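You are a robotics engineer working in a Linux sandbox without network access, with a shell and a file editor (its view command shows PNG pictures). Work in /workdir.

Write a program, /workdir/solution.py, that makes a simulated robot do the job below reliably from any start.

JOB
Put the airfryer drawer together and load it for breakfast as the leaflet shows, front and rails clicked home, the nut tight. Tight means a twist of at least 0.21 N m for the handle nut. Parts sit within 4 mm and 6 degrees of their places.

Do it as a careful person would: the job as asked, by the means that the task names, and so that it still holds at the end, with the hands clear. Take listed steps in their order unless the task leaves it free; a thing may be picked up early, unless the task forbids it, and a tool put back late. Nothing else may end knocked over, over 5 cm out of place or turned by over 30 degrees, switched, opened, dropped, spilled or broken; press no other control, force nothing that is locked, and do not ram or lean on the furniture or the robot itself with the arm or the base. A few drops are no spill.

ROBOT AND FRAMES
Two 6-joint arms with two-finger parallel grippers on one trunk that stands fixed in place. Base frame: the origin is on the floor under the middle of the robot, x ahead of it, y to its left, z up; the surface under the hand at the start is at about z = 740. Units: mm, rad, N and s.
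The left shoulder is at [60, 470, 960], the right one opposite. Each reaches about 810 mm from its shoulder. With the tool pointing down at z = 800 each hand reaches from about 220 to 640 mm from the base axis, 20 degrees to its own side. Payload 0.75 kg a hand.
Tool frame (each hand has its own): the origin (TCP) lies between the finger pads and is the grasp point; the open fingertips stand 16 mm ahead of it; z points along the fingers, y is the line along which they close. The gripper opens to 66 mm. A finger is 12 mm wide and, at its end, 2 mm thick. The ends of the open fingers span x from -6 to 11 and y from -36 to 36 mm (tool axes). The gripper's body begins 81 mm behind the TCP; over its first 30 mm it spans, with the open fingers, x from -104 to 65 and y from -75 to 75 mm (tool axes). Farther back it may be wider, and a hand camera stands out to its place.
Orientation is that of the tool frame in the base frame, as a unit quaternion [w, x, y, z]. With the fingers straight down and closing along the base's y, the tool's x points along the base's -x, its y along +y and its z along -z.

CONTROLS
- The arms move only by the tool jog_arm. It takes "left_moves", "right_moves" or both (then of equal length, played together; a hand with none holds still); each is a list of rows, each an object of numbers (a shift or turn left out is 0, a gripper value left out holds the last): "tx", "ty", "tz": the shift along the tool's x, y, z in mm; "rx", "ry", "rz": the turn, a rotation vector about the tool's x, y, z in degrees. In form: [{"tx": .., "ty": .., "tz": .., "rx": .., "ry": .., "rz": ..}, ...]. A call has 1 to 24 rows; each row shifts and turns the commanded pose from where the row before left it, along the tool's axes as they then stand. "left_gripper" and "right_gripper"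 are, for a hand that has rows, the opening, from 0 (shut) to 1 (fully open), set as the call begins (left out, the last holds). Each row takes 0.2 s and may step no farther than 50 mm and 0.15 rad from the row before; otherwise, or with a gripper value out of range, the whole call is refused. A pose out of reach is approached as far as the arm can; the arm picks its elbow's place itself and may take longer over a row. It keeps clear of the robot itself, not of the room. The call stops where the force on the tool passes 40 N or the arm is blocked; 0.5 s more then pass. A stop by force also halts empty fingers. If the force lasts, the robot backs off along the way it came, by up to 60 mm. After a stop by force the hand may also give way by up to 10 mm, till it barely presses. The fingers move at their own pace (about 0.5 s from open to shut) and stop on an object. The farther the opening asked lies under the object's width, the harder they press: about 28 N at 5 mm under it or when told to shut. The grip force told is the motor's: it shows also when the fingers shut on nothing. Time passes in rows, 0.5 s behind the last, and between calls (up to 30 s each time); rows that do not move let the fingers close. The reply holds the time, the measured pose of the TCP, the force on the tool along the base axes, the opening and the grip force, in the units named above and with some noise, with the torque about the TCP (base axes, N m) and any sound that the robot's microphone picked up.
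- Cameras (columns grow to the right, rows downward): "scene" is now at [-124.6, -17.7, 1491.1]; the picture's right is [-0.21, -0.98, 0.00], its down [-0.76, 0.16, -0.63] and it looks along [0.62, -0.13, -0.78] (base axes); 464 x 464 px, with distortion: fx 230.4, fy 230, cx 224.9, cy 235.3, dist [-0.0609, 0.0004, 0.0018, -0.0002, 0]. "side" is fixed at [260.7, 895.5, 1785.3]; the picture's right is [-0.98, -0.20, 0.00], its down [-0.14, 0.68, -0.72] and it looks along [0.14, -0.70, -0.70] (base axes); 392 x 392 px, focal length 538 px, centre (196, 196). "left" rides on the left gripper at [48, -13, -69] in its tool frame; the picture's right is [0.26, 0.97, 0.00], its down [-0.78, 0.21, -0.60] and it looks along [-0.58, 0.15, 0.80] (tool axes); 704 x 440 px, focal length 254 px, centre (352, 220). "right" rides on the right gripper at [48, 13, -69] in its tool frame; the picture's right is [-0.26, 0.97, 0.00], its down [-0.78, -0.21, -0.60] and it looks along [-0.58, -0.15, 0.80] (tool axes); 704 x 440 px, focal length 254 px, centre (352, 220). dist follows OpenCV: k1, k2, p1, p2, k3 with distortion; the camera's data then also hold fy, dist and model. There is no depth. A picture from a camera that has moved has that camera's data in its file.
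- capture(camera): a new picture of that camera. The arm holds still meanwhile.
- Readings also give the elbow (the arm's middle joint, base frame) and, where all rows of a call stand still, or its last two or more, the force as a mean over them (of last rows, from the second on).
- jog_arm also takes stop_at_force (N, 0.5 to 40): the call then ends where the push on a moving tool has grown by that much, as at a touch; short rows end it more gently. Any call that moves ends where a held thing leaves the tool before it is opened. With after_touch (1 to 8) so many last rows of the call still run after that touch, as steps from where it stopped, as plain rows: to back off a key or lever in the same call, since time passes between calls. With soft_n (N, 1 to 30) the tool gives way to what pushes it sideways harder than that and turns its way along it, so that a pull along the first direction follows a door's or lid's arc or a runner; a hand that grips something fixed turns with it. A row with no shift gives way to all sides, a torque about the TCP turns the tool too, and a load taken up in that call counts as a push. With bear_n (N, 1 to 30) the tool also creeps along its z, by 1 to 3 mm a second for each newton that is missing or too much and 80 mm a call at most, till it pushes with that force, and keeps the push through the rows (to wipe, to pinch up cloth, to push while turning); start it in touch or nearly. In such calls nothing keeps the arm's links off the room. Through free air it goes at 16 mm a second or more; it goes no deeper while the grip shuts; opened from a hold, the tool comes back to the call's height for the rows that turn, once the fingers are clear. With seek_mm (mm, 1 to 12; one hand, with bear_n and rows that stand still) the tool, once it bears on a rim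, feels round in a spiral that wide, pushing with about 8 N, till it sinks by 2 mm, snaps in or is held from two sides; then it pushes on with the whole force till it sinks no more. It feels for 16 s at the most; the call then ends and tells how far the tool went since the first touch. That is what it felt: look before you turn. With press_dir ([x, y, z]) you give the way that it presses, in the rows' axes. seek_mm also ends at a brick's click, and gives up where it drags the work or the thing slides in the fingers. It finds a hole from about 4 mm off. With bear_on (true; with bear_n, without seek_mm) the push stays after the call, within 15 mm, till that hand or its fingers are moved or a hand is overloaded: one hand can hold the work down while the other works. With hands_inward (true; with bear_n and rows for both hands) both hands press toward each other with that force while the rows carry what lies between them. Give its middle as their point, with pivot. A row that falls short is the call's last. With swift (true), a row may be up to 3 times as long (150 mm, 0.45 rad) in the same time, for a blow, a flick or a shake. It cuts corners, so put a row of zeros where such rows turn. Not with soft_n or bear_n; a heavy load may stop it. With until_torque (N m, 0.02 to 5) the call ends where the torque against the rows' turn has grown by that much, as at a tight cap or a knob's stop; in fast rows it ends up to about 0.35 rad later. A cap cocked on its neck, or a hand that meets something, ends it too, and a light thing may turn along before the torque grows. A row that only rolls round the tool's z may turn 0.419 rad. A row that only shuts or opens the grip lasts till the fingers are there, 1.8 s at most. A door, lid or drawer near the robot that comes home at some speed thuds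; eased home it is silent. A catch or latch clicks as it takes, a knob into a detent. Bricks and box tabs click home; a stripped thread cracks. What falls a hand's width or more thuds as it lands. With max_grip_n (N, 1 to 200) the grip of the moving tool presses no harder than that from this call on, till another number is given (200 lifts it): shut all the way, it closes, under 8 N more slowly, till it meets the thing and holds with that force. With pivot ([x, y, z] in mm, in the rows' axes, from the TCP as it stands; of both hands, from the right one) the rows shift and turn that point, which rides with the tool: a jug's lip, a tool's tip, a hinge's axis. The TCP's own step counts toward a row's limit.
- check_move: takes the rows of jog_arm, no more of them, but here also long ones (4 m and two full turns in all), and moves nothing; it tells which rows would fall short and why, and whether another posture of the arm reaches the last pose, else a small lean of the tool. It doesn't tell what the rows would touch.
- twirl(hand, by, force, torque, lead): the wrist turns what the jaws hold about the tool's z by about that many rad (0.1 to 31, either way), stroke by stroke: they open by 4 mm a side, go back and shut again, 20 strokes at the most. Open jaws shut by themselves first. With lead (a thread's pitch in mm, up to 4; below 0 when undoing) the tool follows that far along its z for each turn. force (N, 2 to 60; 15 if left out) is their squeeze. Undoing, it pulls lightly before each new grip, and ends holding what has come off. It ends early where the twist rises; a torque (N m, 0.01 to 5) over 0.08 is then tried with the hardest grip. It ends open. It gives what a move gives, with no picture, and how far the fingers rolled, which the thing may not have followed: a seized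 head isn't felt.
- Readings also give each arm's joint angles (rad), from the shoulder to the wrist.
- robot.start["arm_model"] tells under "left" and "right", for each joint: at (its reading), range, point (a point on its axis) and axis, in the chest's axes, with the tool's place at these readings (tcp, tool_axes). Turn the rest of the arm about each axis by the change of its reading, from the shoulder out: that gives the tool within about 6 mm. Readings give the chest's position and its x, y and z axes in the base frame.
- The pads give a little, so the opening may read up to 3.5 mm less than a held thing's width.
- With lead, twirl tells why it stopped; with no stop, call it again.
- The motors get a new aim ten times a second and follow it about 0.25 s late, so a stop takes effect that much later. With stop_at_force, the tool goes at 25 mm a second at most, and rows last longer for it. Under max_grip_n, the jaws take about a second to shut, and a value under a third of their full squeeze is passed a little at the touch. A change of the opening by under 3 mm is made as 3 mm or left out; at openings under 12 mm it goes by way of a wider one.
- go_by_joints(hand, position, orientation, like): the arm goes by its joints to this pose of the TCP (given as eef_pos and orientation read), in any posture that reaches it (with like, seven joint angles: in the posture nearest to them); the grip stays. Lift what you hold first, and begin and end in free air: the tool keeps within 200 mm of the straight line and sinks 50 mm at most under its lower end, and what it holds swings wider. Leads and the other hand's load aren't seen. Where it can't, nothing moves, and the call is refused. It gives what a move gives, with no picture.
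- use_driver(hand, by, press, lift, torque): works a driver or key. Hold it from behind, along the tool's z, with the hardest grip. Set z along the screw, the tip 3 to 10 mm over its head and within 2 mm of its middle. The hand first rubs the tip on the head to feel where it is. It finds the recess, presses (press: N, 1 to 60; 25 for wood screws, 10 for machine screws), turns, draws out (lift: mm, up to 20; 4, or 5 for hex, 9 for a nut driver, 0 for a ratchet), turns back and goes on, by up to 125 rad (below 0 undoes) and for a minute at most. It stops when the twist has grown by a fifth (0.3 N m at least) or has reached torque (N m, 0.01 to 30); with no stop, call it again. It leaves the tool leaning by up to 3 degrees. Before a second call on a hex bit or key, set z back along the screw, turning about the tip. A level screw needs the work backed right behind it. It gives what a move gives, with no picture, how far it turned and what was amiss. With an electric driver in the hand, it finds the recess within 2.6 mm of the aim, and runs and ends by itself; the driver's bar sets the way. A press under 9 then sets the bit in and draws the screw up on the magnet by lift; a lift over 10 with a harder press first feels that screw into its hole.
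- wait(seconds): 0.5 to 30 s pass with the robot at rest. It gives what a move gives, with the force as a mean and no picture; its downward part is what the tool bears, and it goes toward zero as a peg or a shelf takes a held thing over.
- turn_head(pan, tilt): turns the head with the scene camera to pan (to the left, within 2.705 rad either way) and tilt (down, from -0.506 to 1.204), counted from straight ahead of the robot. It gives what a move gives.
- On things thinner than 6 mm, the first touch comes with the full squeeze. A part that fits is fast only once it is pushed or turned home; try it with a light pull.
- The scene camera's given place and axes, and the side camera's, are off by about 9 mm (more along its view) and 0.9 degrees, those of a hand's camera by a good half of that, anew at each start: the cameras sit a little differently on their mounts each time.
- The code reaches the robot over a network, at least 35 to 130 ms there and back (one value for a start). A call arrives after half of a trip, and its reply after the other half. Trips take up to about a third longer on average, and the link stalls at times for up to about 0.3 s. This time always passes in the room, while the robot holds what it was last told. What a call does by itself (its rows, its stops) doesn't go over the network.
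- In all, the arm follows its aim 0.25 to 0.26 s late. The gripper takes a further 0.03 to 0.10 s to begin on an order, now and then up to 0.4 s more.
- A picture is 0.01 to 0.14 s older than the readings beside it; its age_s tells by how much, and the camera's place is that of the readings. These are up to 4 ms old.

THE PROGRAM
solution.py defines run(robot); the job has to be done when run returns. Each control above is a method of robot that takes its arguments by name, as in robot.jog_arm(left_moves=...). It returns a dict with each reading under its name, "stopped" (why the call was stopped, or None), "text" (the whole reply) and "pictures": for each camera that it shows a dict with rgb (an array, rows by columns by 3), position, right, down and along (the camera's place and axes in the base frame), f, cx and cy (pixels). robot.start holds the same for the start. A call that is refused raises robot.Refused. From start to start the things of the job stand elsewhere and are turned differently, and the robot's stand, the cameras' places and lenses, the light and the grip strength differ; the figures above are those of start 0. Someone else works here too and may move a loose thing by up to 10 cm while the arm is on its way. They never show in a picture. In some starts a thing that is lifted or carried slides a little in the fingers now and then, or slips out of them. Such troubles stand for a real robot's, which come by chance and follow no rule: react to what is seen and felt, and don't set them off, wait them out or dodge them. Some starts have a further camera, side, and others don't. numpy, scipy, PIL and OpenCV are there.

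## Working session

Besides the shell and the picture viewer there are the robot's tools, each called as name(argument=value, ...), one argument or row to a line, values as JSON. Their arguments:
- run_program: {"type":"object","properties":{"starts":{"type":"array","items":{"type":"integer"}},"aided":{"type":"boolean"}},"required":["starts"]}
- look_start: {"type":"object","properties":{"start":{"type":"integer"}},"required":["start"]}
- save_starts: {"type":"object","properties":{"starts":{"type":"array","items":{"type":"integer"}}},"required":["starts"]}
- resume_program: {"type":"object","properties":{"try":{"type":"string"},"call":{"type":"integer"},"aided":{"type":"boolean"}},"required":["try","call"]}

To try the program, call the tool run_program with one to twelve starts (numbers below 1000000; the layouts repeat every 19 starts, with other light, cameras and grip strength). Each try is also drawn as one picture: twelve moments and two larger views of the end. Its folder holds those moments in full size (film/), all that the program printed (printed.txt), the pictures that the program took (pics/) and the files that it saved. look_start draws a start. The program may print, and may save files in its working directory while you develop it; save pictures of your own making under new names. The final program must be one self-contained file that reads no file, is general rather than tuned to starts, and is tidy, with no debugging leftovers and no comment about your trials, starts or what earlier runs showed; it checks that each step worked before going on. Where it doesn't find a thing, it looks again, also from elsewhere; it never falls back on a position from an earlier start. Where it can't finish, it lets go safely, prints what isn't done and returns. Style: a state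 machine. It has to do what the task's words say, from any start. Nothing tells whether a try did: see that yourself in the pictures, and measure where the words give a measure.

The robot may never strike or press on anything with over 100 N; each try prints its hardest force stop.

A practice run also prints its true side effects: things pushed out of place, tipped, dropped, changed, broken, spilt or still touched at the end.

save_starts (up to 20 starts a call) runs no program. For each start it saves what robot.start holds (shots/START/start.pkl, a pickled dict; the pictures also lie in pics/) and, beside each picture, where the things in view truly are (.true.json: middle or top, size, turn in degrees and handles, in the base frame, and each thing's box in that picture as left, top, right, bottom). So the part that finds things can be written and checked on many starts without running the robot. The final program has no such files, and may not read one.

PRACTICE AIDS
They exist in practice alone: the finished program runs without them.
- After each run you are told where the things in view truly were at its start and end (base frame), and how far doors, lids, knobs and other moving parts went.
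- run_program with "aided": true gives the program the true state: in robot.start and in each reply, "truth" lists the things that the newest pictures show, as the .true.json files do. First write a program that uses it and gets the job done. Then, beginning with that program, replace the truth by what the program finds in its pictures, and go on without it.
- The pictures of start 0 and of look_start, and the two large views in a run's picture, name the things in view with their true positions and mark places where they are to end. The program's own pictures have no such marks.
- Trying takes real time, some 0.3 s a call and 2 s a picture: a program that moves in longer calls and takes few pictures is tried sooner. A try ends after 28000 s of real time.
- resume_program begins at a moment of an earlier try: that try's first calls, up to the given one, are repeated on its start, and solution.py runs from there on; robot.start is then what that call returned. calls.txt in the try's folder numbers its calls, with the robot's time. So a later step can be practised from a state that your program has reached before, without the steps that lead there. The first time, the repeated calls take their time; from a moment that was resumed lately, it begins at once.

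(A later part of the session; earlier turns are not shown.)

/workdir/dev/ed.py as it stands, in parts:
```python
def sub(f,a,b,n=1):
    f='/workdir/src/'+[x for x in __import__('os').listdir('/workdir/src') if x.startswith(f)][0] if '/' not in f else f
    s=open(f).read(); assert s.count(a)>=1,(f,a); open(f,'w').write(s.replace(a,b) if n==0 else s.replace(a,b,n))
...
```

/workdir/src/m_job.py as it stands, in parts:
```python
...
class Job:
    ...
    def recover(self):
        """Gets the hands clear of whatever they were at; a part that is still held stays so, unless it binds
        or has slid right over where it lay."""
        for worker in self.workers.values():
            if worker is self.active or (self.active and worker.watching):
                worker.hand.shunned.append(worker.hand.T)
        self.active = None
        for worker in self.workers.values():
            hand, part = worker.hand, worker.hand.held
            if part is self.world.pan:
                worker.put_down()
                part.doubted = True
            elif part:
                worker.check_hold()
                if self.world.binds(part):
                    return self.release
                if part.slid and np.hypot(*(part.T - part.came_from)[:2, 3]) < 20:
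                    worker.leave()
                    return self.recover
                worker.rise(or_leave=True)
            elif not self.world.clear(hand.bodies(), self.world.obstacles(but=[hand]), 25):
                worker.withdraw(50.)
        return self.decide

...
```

```bash
cd /workdir; cat src/e_world.py; cat src/c_parts.py
```

```text
# ---------------------------------------------------------------- what is known: one Kalman filter over arms, cameras and parts

CENTRE = np.array([450., 0., 800.])


def spread(shift, turn):
    """Standard deviations of a nudge: mm and degrees, each as one number or three."""
    return np.r_[np.broadcast_to(shift, 3), np.broadcast_to(turn, 3) * DEG]


def hinged(sigma, lever):
    """The errors of a pose whose origin lies at lever from the point about which it may have turned."""
    return np.block([[np.eye(3), -skew(lever)], [np.zeros((3, 3)), np.eye(3)]]) * sigma


def twist(origin, R=np.eye(3)):
    """Turns a nudge about origin, along the axes R, into the same motion about CENTRE along the base's axes."""
    return np.block([[R, skew(origin - CENTRE) @ R], [np.zeros((3, 3)), R]])


class Filter:
    """The errors of all frames as one vector, and its covariance."""

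    def __init__(self):
        self.x, self.P = np.zeros(0), np.zeros((0, 0))

    def claim(self, sigma):
        n = len(self.x)
        self.x, self.P = np.pad(self.x, (0, len(sigma))), np.pad(self.P, (0, len(sigma)))
        block = slice(n, len(self.x))
        self.reset(block, sigma)
        return block

    def reset(self, block, sigma):
        self.x[block] = self.P[block] = self.P[:, block] = 0
        self.loosen(block, sigma)

    def loosen(self, block, sigma):
        """sigma holds standard deviations, or is a matrix with one independent error in each column."""
        self.P[block, block] += sigma @ sigma.T if np.ndim(sigma) == 2 else np.diag(np.square(sigma))

    def fade(self, block, keep, sigma):
        self.x[block] *= keep
        self.P[block] *= keep
        self.P[:, block] *= keep
        self.loosen(block, sigma * np.sqrt(1 - keep ** 2))


class Frame:
    """A pose that is fixed, within some error, in its parent's frame or else in the room."""

    def __init__(self, known, T, sigma, parent=None):
        self.known, self.block = known, known.claim(sigma)
        self.nominal, self.parent = T, parent

    def put(self, T, sigma, parent=None):
        self.nominal, self.parent = T, parent
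        self.known.reset(self.block, sigma)

    def loosen(self, sigma):
        self.known.loosen(self.block, sigma)

    @property
    def local(self):
        return nudge(self.nominal, self.known.x[self.block])

    @property
    def T(self):
        return self.parent.T @ self.local if self.parent else self.local

    def rides_on(self, other):
        return self.parent is other or (isinstance(self.parent, Frame) and self.parent.rides_on(other))

    @property
    def carried(self):
        return isinstance(self.parent, Hand) or (self.parent is not None and self.parent.carried)

    def motion(self):
        """How the frame moves about CENTRE with each entry of the filter's vector."""
        G = self.parent.motion() if self.parent else np.zeros((6, len(self.known.x)))
        G[:, self.block] += twist(self.T[:3, 3], self.parent.T[:3, :3] if self.parent else np.eye(3))
        return G


class Camera(Frame):
    white = np.full(3, 150.)


class Hand:
    """Where an arm's tool truly is: its joints have offsets and give under their load, and a rest changes as it moves."""

    DRIFT = spread(2.2, .45)

    def __init__(self, known, arm):
        self.known, self.arm, self.last, self.parent = known, arm, arm.q, None
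        self.held, self.grasp, self.sightings, self.shunned = None, None, 0, []
        self.offset = known.claim(np.array([1.2, 1.5, 1.5, 2.2, 2.2, 2.8]) * DEG)
        self.give = known.claim(np.array([.02, .5, .4, .3, .4, .2]) * DEG)
        self.drift = known.claim(self.DRIFT)
        right, down = [-.256 * arm.sign, .9667, 0], [-.7757, -.2054 * arm.sign, -.5967]
        self.mount = pose((47.8, 12.6 * arm.sign, -69.3), square_up(np.c_[right, down, np.cross(right, down)]))
        self.camera = Camera(known, self.mount, spread(5., .4), self)

    def see(self, C):
        """Takes the arm's present place from its camera's, whose offset from the tool's reading it learns meanwhile."""
        if self.arm.fresh:
            self.sightings += 1
            self.mount = blend(self.mount, inv(self.arm.forward(self.arm.q)) @ C, 1 / min(self.sightings, 30))
        self.arm.q, self.arm.fresh = self.arm.solve(C @ inv(self.mount)), False

    def load(self, q):
        """Each joint's load by the arm's weight, about 1 at the most."""
        T, axes, points = self.arm.chain(q)
        weight = apply(T, (-5, 0, -100))
        return np.sum(np.cross(weight - points, -UP) * axes, 1) / [500, 500, 400, 100, 100, 10]

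    def error(self, q):
        return self.known.x[self.offset] + self.known.x[self.give] * self.load(q)

    def pose_at(self, q):
        return nudge(self.arm.forward(q + self.error(q)), self.known.x[self.drift])

    def joints_for(self, T, near=None):
        """The readings at which the tool is truly at T."""
        q = self.arm.solve(nudge(T, -self.known.x[self.drift]), near)
        return q - self.error(q)

    @property
    def T(self):
        return self.pose_at(self.arm.q)

    def motion(self):
        T, axes, points = self.arm.chain(self.arm.q)
        G = np.zeros((6, len(self.known.x)))
        G[:, self.offset] = np.c_[np.cross(axes, CENTRE - points), axes].T
        G[:, self.give] = G[:, self.offset] * self.load(self.arm.q)
        G[:, self.drift] = twist(T[:3, 3])
        return G

    def loosen(self, sigma):
        self.known.loosen(self.drift, sigma)

    def catch_up(self, unsure=0.):
        """Forgets some of the changing error, by how far the joints have gone and by what else has happened."""
        gone = np.linalg.norm((self.arm.q - self.last) * [1, 1, 1, 1, 1, .5])
        self.known.fade(self.drift, np.exp(-gone ** 2 / 2 - gone / 12 - unsure - .003), self.DRIFT)
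        self.last = self.arm.q

    def misgivings(self, T):
        """How much each of many poses is like those at which the hand has met trouble."""
        return sum(np.exp(-np.sum(np.square((T - bad)[..., :3, :] / [.7, .7, .7, 70]), (-1, -2))) for bad in self.shunned)

    def bodies(self, T=None, width=None):
        """The shapes of the hand and their poses."""
        T, width = self.T if T is None else T, self.arm.width if width is None else width
        return hand_bodies(T, width) + [(FOREARM_SHAPE, self.arm.forearm(T))]


class Thing(Frame):
    """A part, or the board."""

    def __init__(self, known, kind, colour):
        super().__init__(known, np.eye(4), np.zeros(6))
        self.kind, self.colour, self.shape, self.found = KINDS[kind], colour, KINDS[kind].shape, False
        self.name, self.best, self.votes = f'{colour} {kind}' if kind == 'mould' else kind, None, 0.
        self.seat, self.came_from = None, None
        self.seated = self.fast = self.doubted = self.slid = False
        self.detours = self.misses = self.pushes = self.searches = self.shifts = self.stuck = 0

    @property
    def middle(self):
        return apply(self.T, self.kind.middle)

    def put(self, T, sigma, parent=None):
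        super().put(T, sigma, parent)
        self.found = True

    def turn_like(self, T):
        """Of the poses in which it looks the same, takes the one nearest to T."""
        step, axis, period = inv(self.T) @ T, self.kind.axis, self.kind.period
        if axis is None:
            turn = rz(period * round(yaw_of(step) / period))
        else:
            turn = rot(axis * (rotvec(step[:3, :3]) @ axis))
        self.nominal = self.nominal @ pose(R=turn)


class Seat:
    """Where a part belongs on its base, how far above that place it first meets the base, and under which height it
    has found its way in.

    Some parts are pushed home with a force, and for some the hand may feel about for the way in. Before it is
    lined up, a part waits a little aside of its entry, and over it."""

    def __init__(self, base, place, entry, caught, push=0., feel=0., aside=0., over=22., play=1.2):
        self.base, self.local = base, pose(place)
        self.entry, self.caught, self.push, self.feel = entry, caught, push, feel
        self.waiting, self.play, self.costs = pose((aside, 0, entry + over)), play, None

    @property
    def T(self):
        return self.base.T @ self.local

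    @property
    def goal(self):
        """The place once the base is exactly in its own."""
        return self.base.seat.goal @ self.local if self.base.seat else self.T

    def offset(self, part):
        return inv(self.T) @ part.T

    def height(self, part):
        return self.offset(part)[2, 3]

    def has_caught(self, part):
        """A part that is pushed home may also have slid down beside its seat."""
        offset = self.offset(part)
        return offset[2, 3] < self.caught and (not self.push or (np.hypot(*offset[:2, 3]) < 8 and offset[2, 2] > .97))

    def on(self, pan_pose):
        return (self.base.seat.on(pan_pose) if self.base.seat else pan_pose) @ self.local
# ---------------------------------------------------------------- the parts, each with its origin at its foot

TABLE_TOP, BOARD_TOP = 740., 748.
BOARD_HALF = np.array([450., 165.])
RACK_MIDDLE, RACK_HALF, RACK_RISE = np.array([345., 0.]), np.array([83., 40.]), 4.


def pan_shape():
    s = Shape(4.).outline(np.vstack([round_rectangle(94.9 - k, 79.9 - k, 11.5 - k, z)
                                     for k, z in ((5.5, 0), (1.6, 1.6), (0, 5.5), (0, 77.7))]), tone=-1)
    for k in (1, -1):
        s.block(box(-86.5, 86.5, k * 79.5, k * 77.5, 3, 77.6)).block(box(k * 94.5, k * 92.5, -71.5, 71.5, 3, 77.6))
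        s.solid(box(105.5, 109.5, k * 28.2, k * 51.8, 9.8, 35.4))
        for j in (1, -1):
            s.block([(j * x, k * y, z) for x, y in ((94.5, 71.5), (91.5, 76.5), (86.5, 79.5), (86.5, 77.5), (92.5, 71.5))
                     for z in (3, 77.6)])
            s.block(box(j * 81.2, j * 84.6, k * 77, k * 80, 77.6, 83))
    return s.block(box(-92.5, 92.5, -77.5, 77.5, 2, 3)).solid(box(93, 118, -62, 62, 0, 9.8), tone=-1).done()


def front_shape():
    s = Shape(4.).solid(box(-9.8, 9.7, -84.95, 84.95, -.3, 83.9), tone=-1).solid(box(9, 37.5, -13.5, 13.5, 22.5, 44), tone=-1)
    s.solid(lathe((2.7, 44), (2.7, 74.3), x=26.4, n=12), crease=0)
    return s.mark([(10, y, z) for y, z in ((-80, 72), (80, 72), (80, 79), (-80, 79))], (1, 0, 0), tone=1).done()


def handle_shape():
    shaft = np.vstack([round_rectangle(12.3 - k, 8.9 - k, 4.8 - k, x, n=4)[:, [2, 0, 1]] + [0, 0, 8.9]
                       for x, k in ((19.6, 0), (80.6, 0), (84, 1.5), (85.4, 4.5))])
    s = Shape(3.).solid(box(-14.5, 20.3, -13.9, 13.9, 0, 17.6), tone=-1).solid(shaft, tone=-1, crease=0)
    s.mark(ring(3.7, 17.6, n=12), tone=-1).mark(ring(3.7, 0, n=12), -UP, tone=-1)
    return s.mark(rectangle(30.4, 78.35, -7.95, 7.95, 17.9), tone=-1).done()


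def nut_shape():
    s = Shape(3.).solid(lathe((14.95, 4.3), (14.95, 14.8))).block(lathe((7, 0), (7, 4.3), n=12))
    return s.mark(ring(3.25, 14.8, n=12), tone=-1).mark(ring(3.2, 0, n=12), -UP, tone=-1).done()


def plate_shape():
    s = Shape(4.).solid(box(-88.05, 88.05, -73.1, 73.1, 12, 15)).solid(box(-4.1, 4.1, -14.3, 14.3, 15, 49.8), tone=-1)
    for i, j in itertools.product((1, -1), repeat=2):
        s.mark(ring(21.5, 15, 45 * i, 36.1 * j)).block(box(78 * i, 82 * i, 63 * j, 67 * j, 0, 12))
    return s.done()


def mould_shape():
    s = Shape(3.).solid(lathe((19.7, 0), (20.45, 20)), seam=20).solid(lathe((20.45, 20), (23.9, 39.4)), seam=20)
    return s.mark(ring(21., 39.5)).done()


def rail_shape():
    s = Shape(3.).solid(box(-80, 80, -5.3, 5.3, 0, 16))
    for a, b in zip((None, -60, -20, 20, 60), (-60, -20, 20, 60, None)):
        side = [(-80, 16), (-80, 26)] if a is None else [(a + 3, 16), (a + 3, 21), (a + 7, 26)]
        side += [(80, 16), (80, 26)] if b is None else [(b - 3, 16), (b - 3, 21), (b - 7, 26)]
        s.solid([(x, y, z) for x, z in side for y in (-1.9, 1.9)])
    return s.done()


def spit_shape():
    """Unlike the other parts, a spit has its origin in the middle of its sausage. Its axis is y."""
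    def along_y(*steps, n):
        return lathe(*steps, n=n)[:, [0, 2, 1]]
    s = Shape(4.).solid(along_y(*[(r, k * y) for k in (1, -1) for r, y in ((4, 56.2), (8.5, 53.3), (11.1, 48.5))], n=20), crease=0)
    return s.solid(along_y((1.5, -91.5), (1.5, 99.5), n=8)).solid(along_y((3.7, -108.5), (3.7, -91.5), n=12), tone=-1).done()


def board_shape():
    """The board, with its origin on its top, and the two bars of the rack for the spits."""
    s = Shape(10.).solid(box(-450, 450, -165, 165, -8, 0), crease=0)
    return s.block(box(261, 429, -78.5, -71.5, 0, 23)).block(box(261, 429, 71.5, 78.5, 0, 23)).done()


def finger_shape(k):
    """The finger on the side k of the tool's y, with the grip shut."""
    def section(z, x0, x1, inner, outer):
        return [(x, k * y, z) for x in (x0, x1) for y in (inner, outer)]
    s = Shape().block(section(16, -3.4, 6.4, 0, 1.8) + section(-28, -19, 15.3, 4.3, 21))
    s.block(section(-28, -19, 15.3, 4.3, 21) + section(-40, -24, 21, 5, 32) + section(-81, -32, 24, 7, 42))
    return s.done()


def wrist_shape():
    s = Shape(10.).block(box(-104, 65, -75, 75, -111, -81)).block(box(-50, 50, -55, 55, -230, -111))
    return s.block(box(32, 66, -30, 30, -85, -62)).done()


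FINGERS = {k: finger_shape(k) for k in (1, -1)}
WRIST = wrist_shape()
FOREARM_SHAPE = Shape(25.).block(box(-38, 38, -38, 38, -30, 320)).done()


def hand_bodies(T, width):
    return [(FINGERS[k], T @ pose((0, k * width / 2, 0))) for k in (1, -1)] + [(WRIST, T)]


# Straight edges of a finger as its camera sees them: two ends, and the way from the dark side to the light one.
FINGER_EDGES = np.array([[(6.4, .05, 16), (-3.4, .05, 16), (0, 0, 1)],
                         [(-4.02, .21, 14), (-19.67, 4.48, -30), (-1, 0, 0)],
                         [(6.86, 2.66, 14), (14.69, 19.72, -25), (1, 0, 0)],
                         [(.78, 2.21, -5), (6.51, 4.86, -33), (1, 0, 0)],
                         [(-1.05, 2.24, -5), (-9.85, 4.59, -30), (-1, 0, 0)]])


class Kind:
    """What is known beforehand of a kind of part.

    spots are points inside it, which have its colour in any picture; rests are the turns in which it can lie on a
    top, each with the period of its look about the vertical (0 where it is round). Some parts look the same from
    both ends but for a dark patch at one of them: badge holds points on that. Round parts have an axis."""

    def __init__(self, name, shape, spots=(), rests=(), middle=None, badge=None, axis=None):
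        self.name, self.shape, self.spots, self.badge = name, shape, np.array(spots, float).reshape(-1, 3), badge
        self.middle, self.axis = shape.centre if middle is None else np.array(middle, float), axis
        self.rests = []
        for R, period in rests:
            foot = R @ self.middle * [1, 1, 0] + UP * (shape.all @ R[2]).min()
            self.rests.append((pose(-foot, R), period * DEG))
        self.period = self.rests[0][1] if rests else 2 * np.pi
        self.twins = [pose(R=rz(a)) for a in np.arange(0, 6.28, self.period or np.pi / 12)]
        self.passable = name in ('front', 'handle', 'rail', 'spit')

    def alike(self, A, B, within=3.):
        """Whether two poses put the part in about the same place."""
        ends = self.shape.centre + np.eye(3) * self.shape.radius / 3
        return min(np.linalg.norm(apply(A @ twin, ends) - apply(B, ends), axis=1).max() for twin in self.twins) < within


UPRIGHT = np.eye(3)
KINDS = {kind.name: kind for kind in (
    Kind('board', board_shape()),
    Kind('pan', pan_shape(), [(x, y, 30) for x in (-70, 0, 70) for y in (-55, 0, 55)], [(UPRIGHT, 360)], (0, 0, 30),
         np.mgrid[104:115:5, -20:21:5, 10:11].reshape(3, -1).T),
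    Kind('front', front_shape(), [(0, y, z) for y in (-65, 0, 65) for z in (15, 55)],
         [(ry(tilt * DEG), 360) for tilt in (0, -90, 38.5, 90, 106.5)], (0, 0, 42)),
    Kind('handle', handle_shape(), [(x, 0, 9) for x in (12, 25, 45, 65, 78)], [(UPRIGHT, 360)]),
    Kind('nut', nut_shape(), [(x, y, 9) for x in (-7, 7) for y in (-7, 7)], [(UPRIGHT, 0)], axis=UP),
    Kind('plate', plate_shape(), [(0, y, z) for y in (-7, 7) for z in (28, 40)], [(UPRIGHT, 180)]),
    Kind('mould', mould_shape(), [(x, y, z) for x, y, z in ((0, 0, 8), (12, 0, 30), (-12, 0, 30), (0, 12, 30), (0, -12, 30))],
         [(UPRIGHT, 0)], axis=UP),
    Kind('rail', rail_shape(), [(x, 0, 9) for x in (-70, -35, 0, 35, 70)], [(UPRIGHT, 180), (rx(90 * DEG), 360)]),
    Kind('spit', spit_shape(), [(0, y, 0) for y in (-44, -22, 0, 22, 44)], [(UPRIGHT, 360)], (0, 0, 0),
         np.mgrid[0:1, -105:-94:2, 0:1].reshape(3, -1).T, EY))}
```

```bash
cd /workdir/dev; cat ed.py; cat build.py; cat lint.py | head -40; cat tr.sh; cat stop.txt; ls ../runs | tail -15; d=$(ls -d ../runs/067*1018* 2>/dev/null || ls -d ../runs/067*/*1018*); echo $d; ls $d | head; du -sh ../runs; df -h /workdir | tail -1
```

```text
def sub(f,a,b,n=1):
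    f='/workdir/src/'+[x for x in __import__('os').listdir('/workdir/src') if x.startswith(f)][0] if '/' not in f else f
    s=open(f).read(); assert s.count(a)>=1,(f,a); open(f,'w').write(s.replace(a,b) if n==0 else s.replace(a,b,n))
def between(f,a,b,new):
    f='/workdir/src/'+[x for x in __import__('os').listdir('/workdir/src') if x.startswith(f)][0] if '/' not in f else f
    s=open(f).read(); i=s.index(a); j=s.index(b,i+1) if b else len(s); open(f,'w').write(s[:i]+new+s[j:])
"""python3 dev/build.py [test]  -> solution.py (with dev/t_<test>.py appended)"""
import sys,glob
def source(): return '\n\n'.join(open(f).read() for f in sorted(glob.glob('/workdir/src/*.py')))
if __name__=='__main__':
    s=source()
    if sys.argv[1:]: s=s.replace('except Exception as trouble','except Trouble as trouble')
    for a in sys.argv[1:]: s+='\n\n'+open(f'/workdir/dev/t_{a}.py').read()
    open('/workdir/solution.py','w').write(s);compile(s,'s','exec');print(s.count('\n'),'lines')
import ast,re,collections,build
s=build.source();t=ast.parse(s);names=collections.Counter(re.findall(r'[A-Za-z_]\w*',re.sub(r'""".*?"""','',s,flags=re.S)))
for n in ast.walk(t):
    if isinstance(n,(ast.FunctionDef,ast.ClassDef)) and names[n.name]<2 and not n.name.startswith('__'): print('unused def',n.name)
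    if isinstance(n,ast.Name) and isinstance(n.ctx,ast.Store) and names[n.id]<2: print('unused name',n.id)
    if isinstance(n,ast.FunctionDef):
        used={x.id for x in ast.walk(n) if isinstance(x,ast.Name) and isinstance(x.ctx,ast.Load)}
        for a in n.args.args:
            if a.arg not in used and a.arg!='self': print('unused arg',n.name,a.arg)
        for x in ast.walk(n):
            if isinstance(x,ast.Name) and isinstance(x.ctx,ast.Store) and x.id not in used and x.id!='_': print('unused local',n.name,x.id)
st={x.attr for x in ast.walk(t) if isinstance(x,ast.Attribute) and isinstance(x.ctx,ast.Store)};ld={x.attr for x in ast.walk(t) if isinstance(x,ast.Attribute) and isinstance(x.ctx,ast.Load)}
print('attrs never read',st-ld)
print('longest',sorted((len(l) for l in s.split('\n')))[-5:])
print([l for l in s.split('\n') if '#' in l and '# ----' not in l])
print(re.findall(r'.*(?:truth|trial|debug|start \d|earlier run).*',s))
# tr.sh tag from to
awk -v a=$2 -v b=$3 '{n=substr($1,2,length($1)-2)+0; if (n>=a && n<=b) print}' $(ls -d /workdir/runs/*$1 | tail -1)/trace.txt | sed -e 's/  */ /g' -e 's/\[ /[/g' -e 's/; the commanded pose.*//' -e 's/, real.*//' | cut -c1-${4:-210}
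job.troubles>=9 or spy.n>2200
066_start462
066_start463
066_start464
067_start1012
067_start1013
067_start1014
067_start1015
067_start1016
067_start1017
067_start1018
067_start1019
067_start1020
067_start1021
067_start1022
067_start1023
../runs/067_start1018
calls.txt
film
film.png
pics
printed.txt
solution.py
48G	../runs
/dev/vda        252G   49G   33G  61% /
```

```bash
cd /workdir/runs/067_start1018; cat printed.txt; grep -n -i -E "stop|force" calls.txt | head -5 | cut -c1-300; sed -n 1035,1052p calls.txt | cut -c1-260; ls pics | sed -n 1,3p; cat ../../dev/t_log.py
```

```text
fetch: the front is no longer before the fingers
fetch: the right hand was stopped: stopped in row 8 (right hand): the force on the tool passed its limit at 47 N (the readings are from after the stop); the commanded pose is now the measured one
fetch: the right hand was stopped: stopped in row 8 (right hand): the force on the tool passed its limit at 49 N (the readings are from after the stop); the commanded pose is now the measured one
The drawer is put together and loaded.
1035 1824.6 s jog_arm
1036 1825.8 s jog_arm
1037 1826.0 s capture
1038 1826.8 s capture
1039 1831.2 s jog_arm
1040 1832.1 s go_by_joints
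1041 1832.2 s capture
1042 1833.1 s capture
1043 1834.8 s jog_arm
1044 1837.4 s jog_arm
1045 1837.6 s capture
1046 1838.1 s capture
1047 1844.2 s jog_arm
1048 1847.6 s jog_arm
1049 1848.7 s jog_arm
1050 1854.1 s jog_arm
1051 1854.3 s capture
1052 1857.4 s jog_arm
000_left.json
000_left.png
000_right.json
import pickle,time,os,io,types,traceback
np.set_printoptions(precision=1,suppress=True,linewidth=170)
def _shared():
    S={('g',k):v for k,v in globals().items() if isinstance(v,(type,types.FunctionType)) and not k.startswith('_') and (getattr(v,'__module__',None)==Job.__module__)}
    for k,v in KINDS.items(): S['kind',k]=v;S['shape',k]=v.shape
    for k,v in GRASPS.items():
        for n,g in enumerate(v): S['grasp',k,n]=g
    for n,g in enumerate(ROCKS+SHOVES): S['grasp','poke',n]=g
    return S
_S={}
def freeze(job):
    if not _S: _S.update({id(v):k for k,v in _shared().items()})
    f=io.BytesIO()
    class P(pickle.Pickler):
        def persistent_id(s,o):
            if o is job.world.rig.robot: return ('robot',)
            if isinstance(o,Picture): return ('picture',)
            if isinstance(o,Spy): return ('spy',)
            return _S.get(id(o))
    P(f).dump(job);return f.getvalue()
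def thaw(b,robot):
    S=_shared();S['robot',]=robot;S['picture',]=None;S['spy',]=None
    class U(pickle.Unpickler):
        def persistent_load(s,k): return S[tuple(k)]
    job=U(io.BytesIO(b)).load();vars(job.world.rig).pop('call',None)
    fresh=Job(robot)
    for a,b in [(job,fresh),(job.world,fresh.world),(job.world.rig,fresh.world.rig),*zip(job.world.rig.arms.values(),fresh.world.rig.arms.values()),*zip(job.workers.values(),fresh.workers.values()),*zip(job.workers,fresh.workers),*zip([job.world.board]+job.world.parts,[fresh.world.board]+fresh.world.parts)]:
        for k,v in vars(b).items():
            if k not in vars(a): setattr(a,k,v)
    for a,b in zip(job.world.leaflet,fresh.world.leaflet):
        for k,v in vars(b.seat).items():
            if k not in('base','costs') and (k!='local' or np.abs(a.seat.local-v).max()<3): setattr(a.seat,k,v)
    for w in job.workers.values(): w.picture=w.hand.camera.picture=Picture(dict(rgb=np.zeros((440,704,3),np.uint8),f=254.,cx=352,cy=220),w.hand.camera)
    return job
TN={'pan':'fryer pan','front':'drawer front','handle':'drawer handle','nut':'handle nut','plate':'crisper plate','teal mould':'teal egg mould','orange mould':'orange egg mould','rail':'notched rail','spit':'sausage spit','board':'white kitchen board'}
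def versus(t,truth):
    c=apply(t.T,t.shape.centre);o=[x for x in truth if x['name']==TN[t.name]]
    if not o: return None,None
    x=min(o,key=lambda x:np.linalg.norm(c-x['centre']));return c-x['centre'],x
def rel(a,b):
    T=inv(b)@a;return f'{T[:3,3]} rot{rotvec(T[:3,:3])/DEG}'
def shares(m): return ' '.join(f'{t.name.split()[-1]}:{v.share:.2f}/{v.amount:.0f}' for t,v in m.seen.items() if v.amount>25 or t is m.hand.held)
class Spy:
    """Logs every call, with the state before it."""
    def __init__(s,job,first=0):
        rig=job.world.rig
        s.job,s.n,s.call,s.f,s.t,s.last=job,first,rig.call,open('log.pk','wb'),open('trace.txt','w'),{};rig.call=s
        pickle.dump((first,'start',{},{k:v for k,v in rig.robot.start.items() if k!='pictures'},None),s.f)
    def say(s,*a): print(f'[{s.n}]',*a,file=s.t,flush=True)
    def __call__(s,control,**a):
        S=freeze(s.job) if control=='capture' else None
        r=s.call(control,**a);s.n+=1
        q=dict(r)
        if control!='capture': q.pop('pictures',None)
        else: q['pictures']={k:dict(v,rgb=cv2.imencode('.png',np.asarray(v['rgb']),[cv2.IMWRITE_PNG_COMPRESSION,1])[1]) for k,v in r['pictures'].items()}
        pickle.dump((s.n,control,a,q,S),s.f);s.f.flush();s.last=r
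        if control=='capture': s.cap=r
        if 'clock' in r: s.clock=r['clock']
        if r.get('stopped') or r.get('heard'): s.say(f'   {control}: {str(r.get("stopped"))[:110]} {r.get("heard") or ""}')
        if 'the right tool went since the first touch' in r or 'the left tool went since the first touch' in r: s.say('   seek',[v for k,v in r.items() if 'first touch' in k])
        return r
def tell_plan(p):
    return f"{p.part.name} cost {p.cost:.1f} {p.hand.arm.side} lean {np.arccos(-p.grasp.T[2,2].clip(-1,1))/DEG:.0f} at {p.grasp.point}"+(" > handover" if p.second else '')+(' final' if p.final else f' to {p.target[:2,3]}')
def instrument(spy):
    def after(cls,name,f):
        old=getattr(cls,name)
        def new(self,*a,**k):
            r=old(self,*a,**k);f(self,r,*a,**k);return r
        setattr(cls,name,new)
    def look(m,r,*a,**k):
        if spy.job.state.__name__ in('run_down','pull_up') and m.share(m.world.nut)>.55: return
        h=m.hand.held or m.mate.hand.held;extra=''
        if h and h.seat and apart(h.T,h.seat.T)<130: extra=' seat '+rel(h.T,h.seat.T)
        if m.hand.held: extra+=f' grip {rel(m.hand.T,h.T@m.hand.grasp.T)} w{m.arm.width:.1f}'
        spy.say(f'  look {m.arm.side[0]}',shares(m),extra)
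    after(Worker,'look',look)
    def closed(m,r,part,grasp):
        spy.say(f'  closed {m.arm.width:.1f}',rel(m.hand.T,part.T@grasp.T))
    after(Worker,'close_on',closed)
    def stroked(m,r,way,firm):
        if firm: spy.say(f'  firm {r:.2f} height {m.world.nut.seat.height(m.world.nut):.1f} handle {yaw_of(m.world.handle.local)/DEG:.1f}')
    after(Worker,'stroke',stroked)
    low=Worker.lower
    def lower(m,T):
        low(m,T);p=m.hand.held;d=(inv(p.seat.T)@p.T)[:3,3];g=(inv(p.seat.T)@T)[:3,3]
        if np.hypot(*g[:2])<20: vars(spy).setdefault('steps',[]).append(f'{g[2]:.0f}:{d[0]-g[0]:.1f},{d[1]-g[1]:.1f},{d[2]-g[2]:.1f}')
    Worker.lower=lower
    tch=Worker.touched
    def touched(m,share):
        if getattr(spy,'steps',None): spy.say('  sink',' '.join(spy.steps));spy.steps=[]
        tch(m,share)
    Worker.touched=touched
    old=globals()['vagueness']
    def vag(world,picture,part,base):
        v=old(world,picture,part,base)
        if picture.camera.parent.held: spy.say(f'  vagueness {v:.2f}')
        return v
    globals()['vagueness']=vag
PLACES={'drawer front':[(121.3,0,52,0)],'drawer handle':[(168.5,0,64,0)],'handle nut':[(133,0,81,None)],'crisper plate':[(0,0,28.5,180)],'teal egg mould':[(-45,36,23.5,None),(45,-36,23.5,None)],'orange egg mould':[(45,36,23.5,None),(-45,-36,23.5,None)],'notched rail':[(0,78.5,79,180),(0,-78.5,79,180)],'sausage spit':[(x,-4.5,84,0) for x in(-60,-20,20,60)]}
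def judge_truth(truth):
    pan=[t for t in truth if t['name']=='fryer pan']
    if not pan: return 'no pan'
    P=pose(np.array(pan[0]['centre'])-[0,0,41],rz(pan[0]['yaw']*DEG))@pose((-11.5,0,0));out=[];n=0;worst=0
    for t in truth:
        if t['name'] in PLACES:
            c=apply(inv(P),t['centre']);p=min(PLACES[t['name']],key=lambda p:np.linalg.norm(c-p[:3]));d=c-p[:3];n+=1
            dy=0 if p[3] is None else wrap(t['yaw']-pan[0]['yaw'],p[3] or 360);tl=t['tilt']*('spit' not in t['name']);worst=max(worst,np.linalg.norm(d))
            if np.linalg.norm(d)>2.9 or abs(dy)>4 or tl>3: out.append(f"{t['name'].split()[-1]}{np.round(d).astype(int)}y{dy:.0f}t{tl}")
    return f'{n}/14 seen, worst {worst:.1f} '+' '.join(out[:5])
def run(robot):
    n=0;until=None
    if robot.start.get('clock',0)>1:
        tag,n=open('/workdir/dev/resume.txt').read().split()[:2];n=int(n)
        job=thaw(open(f'/workdir/runs/{tag}/state_{n}.pk','rb').read(),robot)
        try_seats(job.world);job.troubles=0
        for a in job.world.rig.arms.values():
            if a.side+'_eef_pos' in robot.start: a.read(robot.start)
    else: job=Job(robot)
    spy=Spy(job,n);instrument(spy);t0=time.time();stop=open('/workdir/dev/stop.txt').read().strip() if os.path.exists('/workdir/dev/stop.txt') else ''
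    while job.state:
        name=job.state.__name__;before=job.troubles
        if not os.path.exists(f'state_{spy.n}.pk'): open(f'state_{spy.n}.pk','wb').write(freeze(job))
        if name not in('decide','deliver','run_down','pull_up'): spy.say(f'== {name}',tell_plan(job.plan) if name in('fetch',) else job.wanted().name if name=='search' else job.plan.part.name if name in('fit_in','set_down','hand_over','set_right') else '',f'({getattr(spy,"clock",0):.0f} s, real {time.time()-t0:.0f}, cpu {time.process_time():.0f})')
        if stop and eval(stop): break
        if os.path.exists('/workdir/dev/exp.py'):
            G=dict(globals());exec(open('/workdir/dev/exp.py').read(),G)
            if G['when'](job,name,spy):
                try: G['experiment'](job,spy)
                except Exception: print(traceback.format_exc()[-700:])
                break
        try:
            out=io.StringIO()
            with contextlib.redirect_stdout(out): job.step()
            if out.getvalue(): spy.say('!!',out.getvalue().strip());print(f'[{spy.n}]',out.getvalue().strip()[:90])
        except Exception: spy.say(traceback.format_exc());print(traceback.format_exc()[-700:]);break
        if name=='check' or name=='inspect':
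            for p in ([job.plan.part] if name=='check' else job.world.leaflet): spy.say('  sits',p.name,rel(p.T,p.seat.T))
    r=job.world.rig.call('capture',camera='scene')
    if 'truth' in r: print('JUDGE',judge_truth(r['truth']));spy.say('JUDGE',judge_truth(r['truth']))
    open('state_end.pk','wb').write(freeze(job))
    print(f'calls {spy.n} clock {getattr(spy,"clock",0):.0f} real {time.time()-t0:.0f} cpu {time.process_time():.0f} troubles {job.troubles}')
```

```bash
cd /workdir/dev; python3 - <<'E'
from ed import *
sub('m_',"""                if part.slid and np.hypot(*(part.T - part.came_from)[:2, 3]) < 20:
""","""                if part.slid and part.came_from is not None and np.hypot(*(part.T - part.came_from)[:2, 3]) < 20:
""")
E
python3 lint.py | head -6; python3 build.py log
```

```text
unused def run
attrs never read set()
longest [135, 135, 137, 140, 141]
['# Straight edges of a finger as its camera sees them: two ends, and the way from the dark side to the light one.', "# Colours by their brightness and the logarithms of red over green and green over blue, all beside the board's white.", '    # room', '    # pictures', '    # looking', '    # going about', '    # holding', '    # turning the nut', '    # finding the parts', '    # choosing the next step', '    # taking a part to its place', '    # the nut', '    # the end, and trouble']
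[]
3225 lines
```

run_program(
  starts=[1012,1018,313,430,403,214],
  aided=true,
)

```text
start 1012: the program ran to its end; ended at 2235 s after 1280 calls; force stops 0; side effects: none; picture: runs/068_start1012/film.png
truly, at the start (base frame, mm): fryer pan middle [538.0, -15.0, 789.0], turned 178.0 degrees; drawer handle middle [437.0, -258.0, 757.0], turned -4.0 degrees; crisper plate middle [570.0, 361.0, 769.0], turned -29.0 degrees; teal egg mould middle [466.0, 156.0, 768.0], turned -66.0 degrees; orange egg mould middle [325.0, 323.0, 768.0], turned 121.0 degrees; orange egg mould middle [401.0, 306.0, 768.0], turned -91.0 degrees; teal egg mould middle [402.0, 386.0, 768.0], turned -91.0 degrees; sausage spit middle [476.0, -304.0, 763.0], turned -91.0 degrees; sausage spit middle [475.0, -344.0, 763.0], turned -91.0 degrees; sausage spit middle [475.0, -384.0, 763.0], turned -91.0 degrees; sausage spit middle [474.0, -424.0, 763.0], turned -91.0 degrees; drawer front middle [541.0, -204.0, 790.0], turned -91.0 degrees; handle nut middle [330.0, -175.0, 755.0], turned 89.0 degrees; notched rail middle [408.0, 1.0, 761.0], turned -91.0 degrees; notched rail middle [343.0, 5.0, 753.0], turned -90.0 degrees; white kitchen board middle [482.0, -20.0, 755.0], turned -91.0 degrees
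truly, at the end (base frame, mm): fryer pan middle [403.0, 8.0, 789.0], turned 172.0 degrees; drawer handle middle [248.0, 34.0, 812.0], turned 163.0 degrees; crisper plate middle [415.0, 6.0, 777.0], turned 172.0 degrees; teal egg mould middle [455.0, -36.0, 772.0], turned -47.0 degrees; orange egg mould middle [465.0, 35.0, 772.0], turned 6.0 degrees; orange egg mould middle [366.0, -24.0, 772.0], turned -36.0 degrees; teal egg mould middle [376.0, 48.0, 772.0], turned -110.0 degrees; sausage spit middle [395.0, 14.0, 832.0], turned 172.0 degrees; sausage spit middle [475.0, 3.0, 832.0], turned 172.0 degrees; sausage spit middle [356.0, 20.0, 832.0], turned 172.0 degrees; sausage spit middle [436.0, 9.0, 832.0], turned 172.0 degrees; drawer front middle [295.0, 23.0, 800.0], turned 172.0 degrees; handle nut middle [283.0, 25.0, 828.0], turned -58.0 degrees; notched rail middle [425.0, 84.0, 827.0], turned -8.0 degrees; notched rail middle [404.0, -72.0, 827.0], turned -8.0 degrees
[1279] The drawer is put together and loaded.
JUDGE 14/14 seen, worst 4.2 handle[ 0 -4  0]y-9t0
calls 1280 clock 2235 real 1357 cpu 177 troubles 0

start 1018: the program ran to its end; ended at 2072 s after 1194 calls; force stops 0; side effects: none; picture: runs/068_start1018/film.png
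truly, at the start (base frame, mm): fryer pan middle [579.0, -33.0, 789.0], turned 72.0 degrees; drawer handle middle [410.0, -162.0, 757.0], turned -77.0 degrees; crisper plate middle [605.0, 207.0, 769.0], turned -7.0 degrees; teal egg mould middle [315.0, 184.0, 766.0], turned -6.0 degrees; orange egg mould middle [313.0, 411.0, 765.0], turned -103.0 degrees; orange egg mould middle [491.0, 523.0, 760.0], turned -116.0 degrees; teal egg mould middle [439.0, 396.0, 768.0], turned -94.0 degrees; sausage spit middle [486.0, -305.0, 763.0], turned -90.0 degrees; sausage spit middle [486.0, -345.0, 763.0], turned -90.0 degrees; sausage spit middle [486.0, -385.0, 763.0], turned -90.0 degrees; sausage spit middle [486.0, -425.0, 763.0], turned -90.0 degrees; drawer front middle [550.0, -204.0, 790.0], turned -90.0 degrees; handle nut middle [358.0, -180.0, 755.0], turned -90.0 degrees; notched rail middle [433.0, 11.0, 753.0], turned 97.0 degrees; notched rail middle [363.0, 0.0, 761.0], turned -90.0 degrees; white kitchen board middle [490.0, -20.0, 755.0], turned -90.0 degrees
truly, at the end (base frame, mm): fryer pan middle [417.0, 4.0, 789.0], turned 172.0 degrees; drawer handle middle [262.0, 25.0, 812.0], turned 173.0 degrees; crisper plate middle [427.0, 2.0, 777.0], turned -8.0 degrees; teal egg mould middle [467.0, -39.0, 772.0], turned 106.0 degrees; orange egg mould middle [378.0, -27.0, 772.0], turned 13.0 degrees; orange egg mould middle [477.0, 32.0, 772.0], turned 149.0 degrees; teal egg mould middle [388.0, 44.0, 772.0], turned -172.0 degrees; sausage spit middle [449.0, 4.0, 832.0], turned 171.0 degrees; sausage spit middle [369.0, 16.0, 832.0], turned 171.0 degrees; sausage spit middle [410.0, 11.0, 832.0], turned 172.0 degrees; sausage spit middle [489.0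, -1.0, 832.0], turned 172.0 degrees; drawer front middle [309.0, 20.0, 800.0], turned 172.0 degrees; handle nut middle [297.0, 22.0, 829.0], turned 178.0 degrees; notched rail middle [440.0, 80.0, 827.0], turned 172.0 degrees; notched rail middle [417.0, -75.0, 827.0], turned 172.0 degrees
[1154] set_right: the right hand was stopped: stopped in row 3 (right hand): the held thing left 
[1193] The drawer is put together and loaded.
JUDGE 14/14 seen, worst 1.6 
calls 1194 clock 2072 real 1206 cpu 152 troubles 1

start 313: the program ran to its end; ended at 1860 s after 1145 calls; force stops 0; side effects: none; picture: runs/068_start313/film.png
truly, at the start (base frame, mm): fryer pan middle [614.0, -111.0, 789.0], turned 108.0 degrees; drawer handle middle [348.0, -358.0, 757.0], turned -1.0 degrees; crisper plate middle [639.0, 199.0, 769.0], turned -99.0 degrees; teal egg mould middle [441.0, 40.0, 768.0], turned 4.0 degrees; orange egg mould middle [332.0, 278.0, 768.0], turned 92.0 degrees; orange egg mould middle [503.0, 308.0, 768.0], turned 113.0 degrees; teal egg mould middle [431.0, 299.0, 768.0], turned 75.0 degrees; sausage spit middle [486.0, -405.0, 763.0], turned -90.0 degrees; sausage spit middle [486.0, -445.0, 763.0], turned -90.0 degrees; sausage spit middle [486.0, -485.0, 763.0], turned -90.0 degrees; sausage spit middle [486.0, -525.0, 763.0], turned -90.0 degrees; drawer front middle [550.0, -304.0, 790.0], turned -90.0 degrees; handle nut middle [358.0, -280.0, 755.0], turned -90.0 degrees; notched rail middle [415.0, -100.0, 761.0], turned -90.0 degrees; notched rail middle [365.0, -82.0, 753.0], turned 76.0 degrees; white kitchen board middle [490.0, -120.0, 755.0], turned -90.0 degrees
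truly, at the end (base frame, mm): fryer pan middle [409.0, -59.0, 789.0], turned -97.0 degrees; drawer handle middle [390.0, -214.0, 812.0], turned -100.0 degrees; crisper plate middle [412.0, -48.0, 777.0], turned -97.0 degrees; teal egg mould middle [453.0, -8.0, 772.0], turned -77.0 degrees; orange egg mould middle [382.0, 0.0, 772.0], turned 84.0 degrees; orange egg mould middle [443.0, -97.0, 772.0], turned -28.0 degrees; teal egg mould middle [371.0, -89.0, 772.0], turned 112.0 degrees; sausage spit middle [413.0, 13.0, 832.0], turned -97.0 degrees; sausage spit middle [409.0, -27.0, 832.0], turned -97.0 degrees; sausage spit middle [399.0, -106.0, 832.0], turned -97.0 degrees; sausage spit middle [404.0, -67.0, 832.0], turned -97.0 degrees; drawer front middle [396.0, -168.0, 800.0], turned -97.0 degrees; handle nut middle [395.0, -180.0, 829.0], turned -74.0 degrees; notched rail middle [489.0, -57.0, 827.0], turned -97.0 degrees; notched rail middle [333.0, -38.0, 827.0], turned 83.0 degrees
[1144] The drawer is put together and loaded.
JUDGE 14/14 seen, worst 2.4 
calls 1145 clock 1860 real 1156 cpu 155 troubles 0

start 430: the program ran to its end; ended at 1804 s after 1073 calls; force stops 0; side effects: none; picture: runs/068_start430/film.png
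truly, at the start (base frame, mm): fryer pan middle [541.0, 19.0, 789.0], turned -177.0 degrees; drawer handle middle [370.0, -171.0, 757.0], turned -91.0 degrees; crisper plate middle [554.0, 221.0, 769.0], turned -9.0 degrees; teal egg mould middle [328.0, 142.0, 768.0], turned 63.0 degrees; orange egg mould middle [301.0, 223.0, 768.0], turned -25.0 degrees; orange egg mould middle [495.0, 402.0, 768.0], turned 163.0 degrees; teal egg mould middle [356.0, 320.0, 768.0], turned 120.0 degrees; sausage spit middle [440.0, -297.0, 763.0], turned -91.0 degrees; sausage spit middle [439.0, -337.0, 763.0], turned -91.0 degrees; sausage spit middle [439.0, -377.0, 763.0], turned -91.0 degrees; sausage spit middle [438.0, -417.0, 763.0], turned -91.0 degrees; drawer front middle [504.0, -197.0, 790.0], turned -91.0 degrees; handle nut middle [313.0, -171.0, 755.0], turned -91.0 degrees; notched rail middle [371.0, 9.0, 761.0], turned -91.0 degrees; notched rail middle [319.0, 9.0, 761.0], turned -91.0 degrees; white kitchen board middle [446.0, -12.0, 755.0], turned -91.0 degrees
truly, at the end (base frame, mm): fryer pan middle [395.0, -4.0, 789.0], turned -178.0 degrees; drawer handle middle [239.0, -10.0, 812.0], turned 180.0 degrees; crisper plate middle [405.0, -5.0, 777.0], turned 2.0 degrees; teal egg mould middle [452.0, -39.0, 772.0], turned 129.0 degrees; orange egg mould middle [362.0, -43.0, 772.0], turned 52.0 degrees; orange egg mould middle [449.0, 33.0, 772.0], turned 106.0 degrees; teal egg mould middle [359.0, 29.0, 772.0], turned 95.0 degrees; sausage spit middle [386.0, -1.0, 832.0], turned -178.0 degrees; sausage spit middle [427.0, 3.0, 832.0], turned -178.0 degrees; sausage spit middle [466.0, 3.0, 832.0], turned -178.0 degrees; sausage spit middle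 [347.0, -1.0, 832.0], turned -178.0 degrees; drawer front middle [285.0, -9.0, 800.0], turned -178.0 degrees; handle nut middle [273.0, -9.0, 829.0], turned -170.0 degrees; notched rail middle [403.0, 75.0, 827.0], turned 2.0 degrees; notched rail middle [409.0, -82.0, 827.0], turned -178.0 degrees
[1072] The drawer is put together and loaded.
JUDGE 14/14 seen, worst 2.3 
calls 1073 clock 1804 real 1094 cpu 165 troubles 0

start 403: the program ran to its end; ended at 1873 s after 1134 calls; force stops 0; side effects: none; picture: runs/068_start403/film.png
truly, at the start (base frame, mm): fryer pan middle [495.0, -111.0, 789.0], turned -90.0 degrees; drawer handle middle [365.0, -280.0, 757.0], turned -90.0 degrees; crisper plate middle [545.0, 127.0, 773.0], turned -69.0 degrees; teal egg mould middle [277.0, 242.0, 768.0], turned 124.0 degrees; orange egg mould middle [298.0, 123.0, 768.0], turned -108.0 degrees; orange egg mould middle [355.0, 205.0, 768.0], turned -90.0 degrees; teal egg mould middle [472.0, 381.0, 760.0], turned -95.0 degrees; sausage spit middle [436.0, -404.0, 763.0], turned -90.0 degrees; sausage spit middle [436.0, -444.0, 763.0], turned -90.0 degrees; sausage spit middle [436.0, -484.0, 763.0], turned -90.0 degrees; sausage spit middle [436.0, -524.0, 763.0], turned -90.0 degrees; drawer front middle [500.0, -304.0, 790.0], turned -90.0 degrees; handle nut middle [308.0, -280.0, 755.0], turned -90.0 degrees; notched rail middle [365.0, -100.0, 761.0], turned -90.0 degrees; notched rail middle [313.0, -100.0, 761.0], turned -90.0 degrees; white kitchen board middle [440.0, -120.0, 755.0], turned -90.0 degrees
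truly, at the end (base frame, mm): fryer pan middle [384.0, -30.0, 789.0], turned -67.0 degrees; drawer handle middle [447.0, -174.0, 812.0], turned -66.0 degrees; crisper plate middle [379.0, -21.0, 777.0], turned -67.0 degrees; teal egg mould middle [395.0, 34.0, 772.0], turned 74.0 degrees; orange egg mould middle [329.0, 6.0, 772.0], turned -69.0 degrees; orange egg mould middle [430.0, -48.0, 772.0], turned -173.0 degrees; teal egg mould middle [364.0, -77.0, 772.0], turned -101.0 degrees; sausage spit middle [351.0, 34.0, 832.0], turned -67.0 degrees; sausage spit middle [368.0, -2.0, 832.0], turned -67.0 degrees; sausage spit middle [384.0, -39.0, 832.0], turned -67.0 degrees; sausage spit middle [398.0, -76.0, 832.0], turned -67.0 degrees; drawer front middle [427.0, -131.0, 800.0], turned -67.0 degrees; handle nut middle [432.0, -142.0, 829.0], turned -66.0 degrees; notched rail middle [307.0, -51.0, 827.0], turned -67.0 degrees; notched rail middle [451.0, 11.0, 827.0], turned 113.0 degrees; orange t-shirt middle [634.0, 554.0, 775.0], its own corners (two of the hem, then the upper outer ends) [[693.0, 579.0, 741.0], [643.0, 532.0, 741.0], [528.0, 565.0, 741.0], [609.0, 593.0, 741.0]], the middle of its top edge [618.0, 575.0, 817.0], 17% lying open
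[1133] The drawer is put together and loaded.
JUDGE 14/14 seen, worst 2.2 
calls 1134 clock 1872 real 1150 cpu 170 troubles 0

start 214: the program ran to its end; ended at 2170 s after 1265 calls; force stops 0; side effects: none; picture: runs/068_start214/film.png
truly, at the start (base frame, mm): fryer pan middle [538.0, -15.0, 789.0], turned 178.0 degrees; drawer handle middle [437.0, -258.0, 757.0], turned -4.0 degrees; crisper plate middle [570.0, 361.0, 769.0], turned -29.0 degrees; teal egg mould middle [466.0, 156.0, 768.0], turned -66.0 degrees; orange egg mould middle [325.0, 323.0, 768.0], turned 121.0 degrees; orange egg mould middle [401.0, 306.0, 768.0], turned -91.0 degrees; teal egg mould middle [402.0, 386.0, 768.0], turned -91.0 degrees; sausage spit middle [476.0, -304.0, 763.0], turned -91.0 degrees; sausage spit middle [475.0, -344.0, 763.0], turned -91.0 degrees; sausage spit middle [475.0, -384.0, 763.0], turned -91.0 degrees; sausage spit middle [474.0, -424.0, 763.0], turned -91.0 degrees; drawer front middle [541.0, -204.0, 790.0], turned -91.0 degrees; handle nut middle [330.0, -175.0, 755.0], turned 89.0 degrees; notched rail middle [408.0, 1.0, 761.0], turned -91.0 degrees; notched rail middle [343.0, 5.0, 753.0], turned -90.0 degrees; white kitchen board middle [482.0, -20.0, 755.0], turned -91.0 degrees
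truly, at the end (base frame, mm): fryer pan middle [427.0, 7.0, 789.0], turned 172.0 degrees; drawer handle middle [272.0, 27.0, 812.0], turned 173.0 degrees; crisper plate middle [438.0, 5.0, 777.0], turned 173.0 degrees; teal egg mould middle [479.0, -37.0, 772.0], turned 29.0 degrees; orange egg mould middle [488.0, 35.0, 772.0], turned 23.0 degrees; orange egg mould middle [389.0, -25.0, 772.0], turned -37.0 degrees; teal egg mould middle [399.0, 46.0, 772.0], turned -155.0 degrees; sausage spit middle [460.0, 8.0, 832.0], turned 172.0 degrees; sausage spit middle [499.0, 3.0, 832.0], turned 172.0 degrees; sausage spit middle [379.0, 19.0, 832.0], turned 172.0 degrees; sausage spit middle [420.0, 14.0, 832.0], turned 172.0 degrees; drawer front middle [318.0, 22.0, 800.0], turned 173.0 degrees; handle nut middle [307.0, 23.0, 829.0], turned -34.0 degrees; notched rail middle [449.0, 84.0, 827.0], turned -8.0 degrees; notched rail middle [428.0, -72.0, 827.0], turned -8.0 degrees
[176] fetch: the right hand was stopped in lifting: stopped in row 9 (right hand): the held thin
[177] recover: the front has left the fingers
[1264] The drawer is put together and loaded.
JUDGE 14/14 seen, worst 1.9 
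calls 1265 clock 2170 real 1259 cpu 151 troubles 2
```

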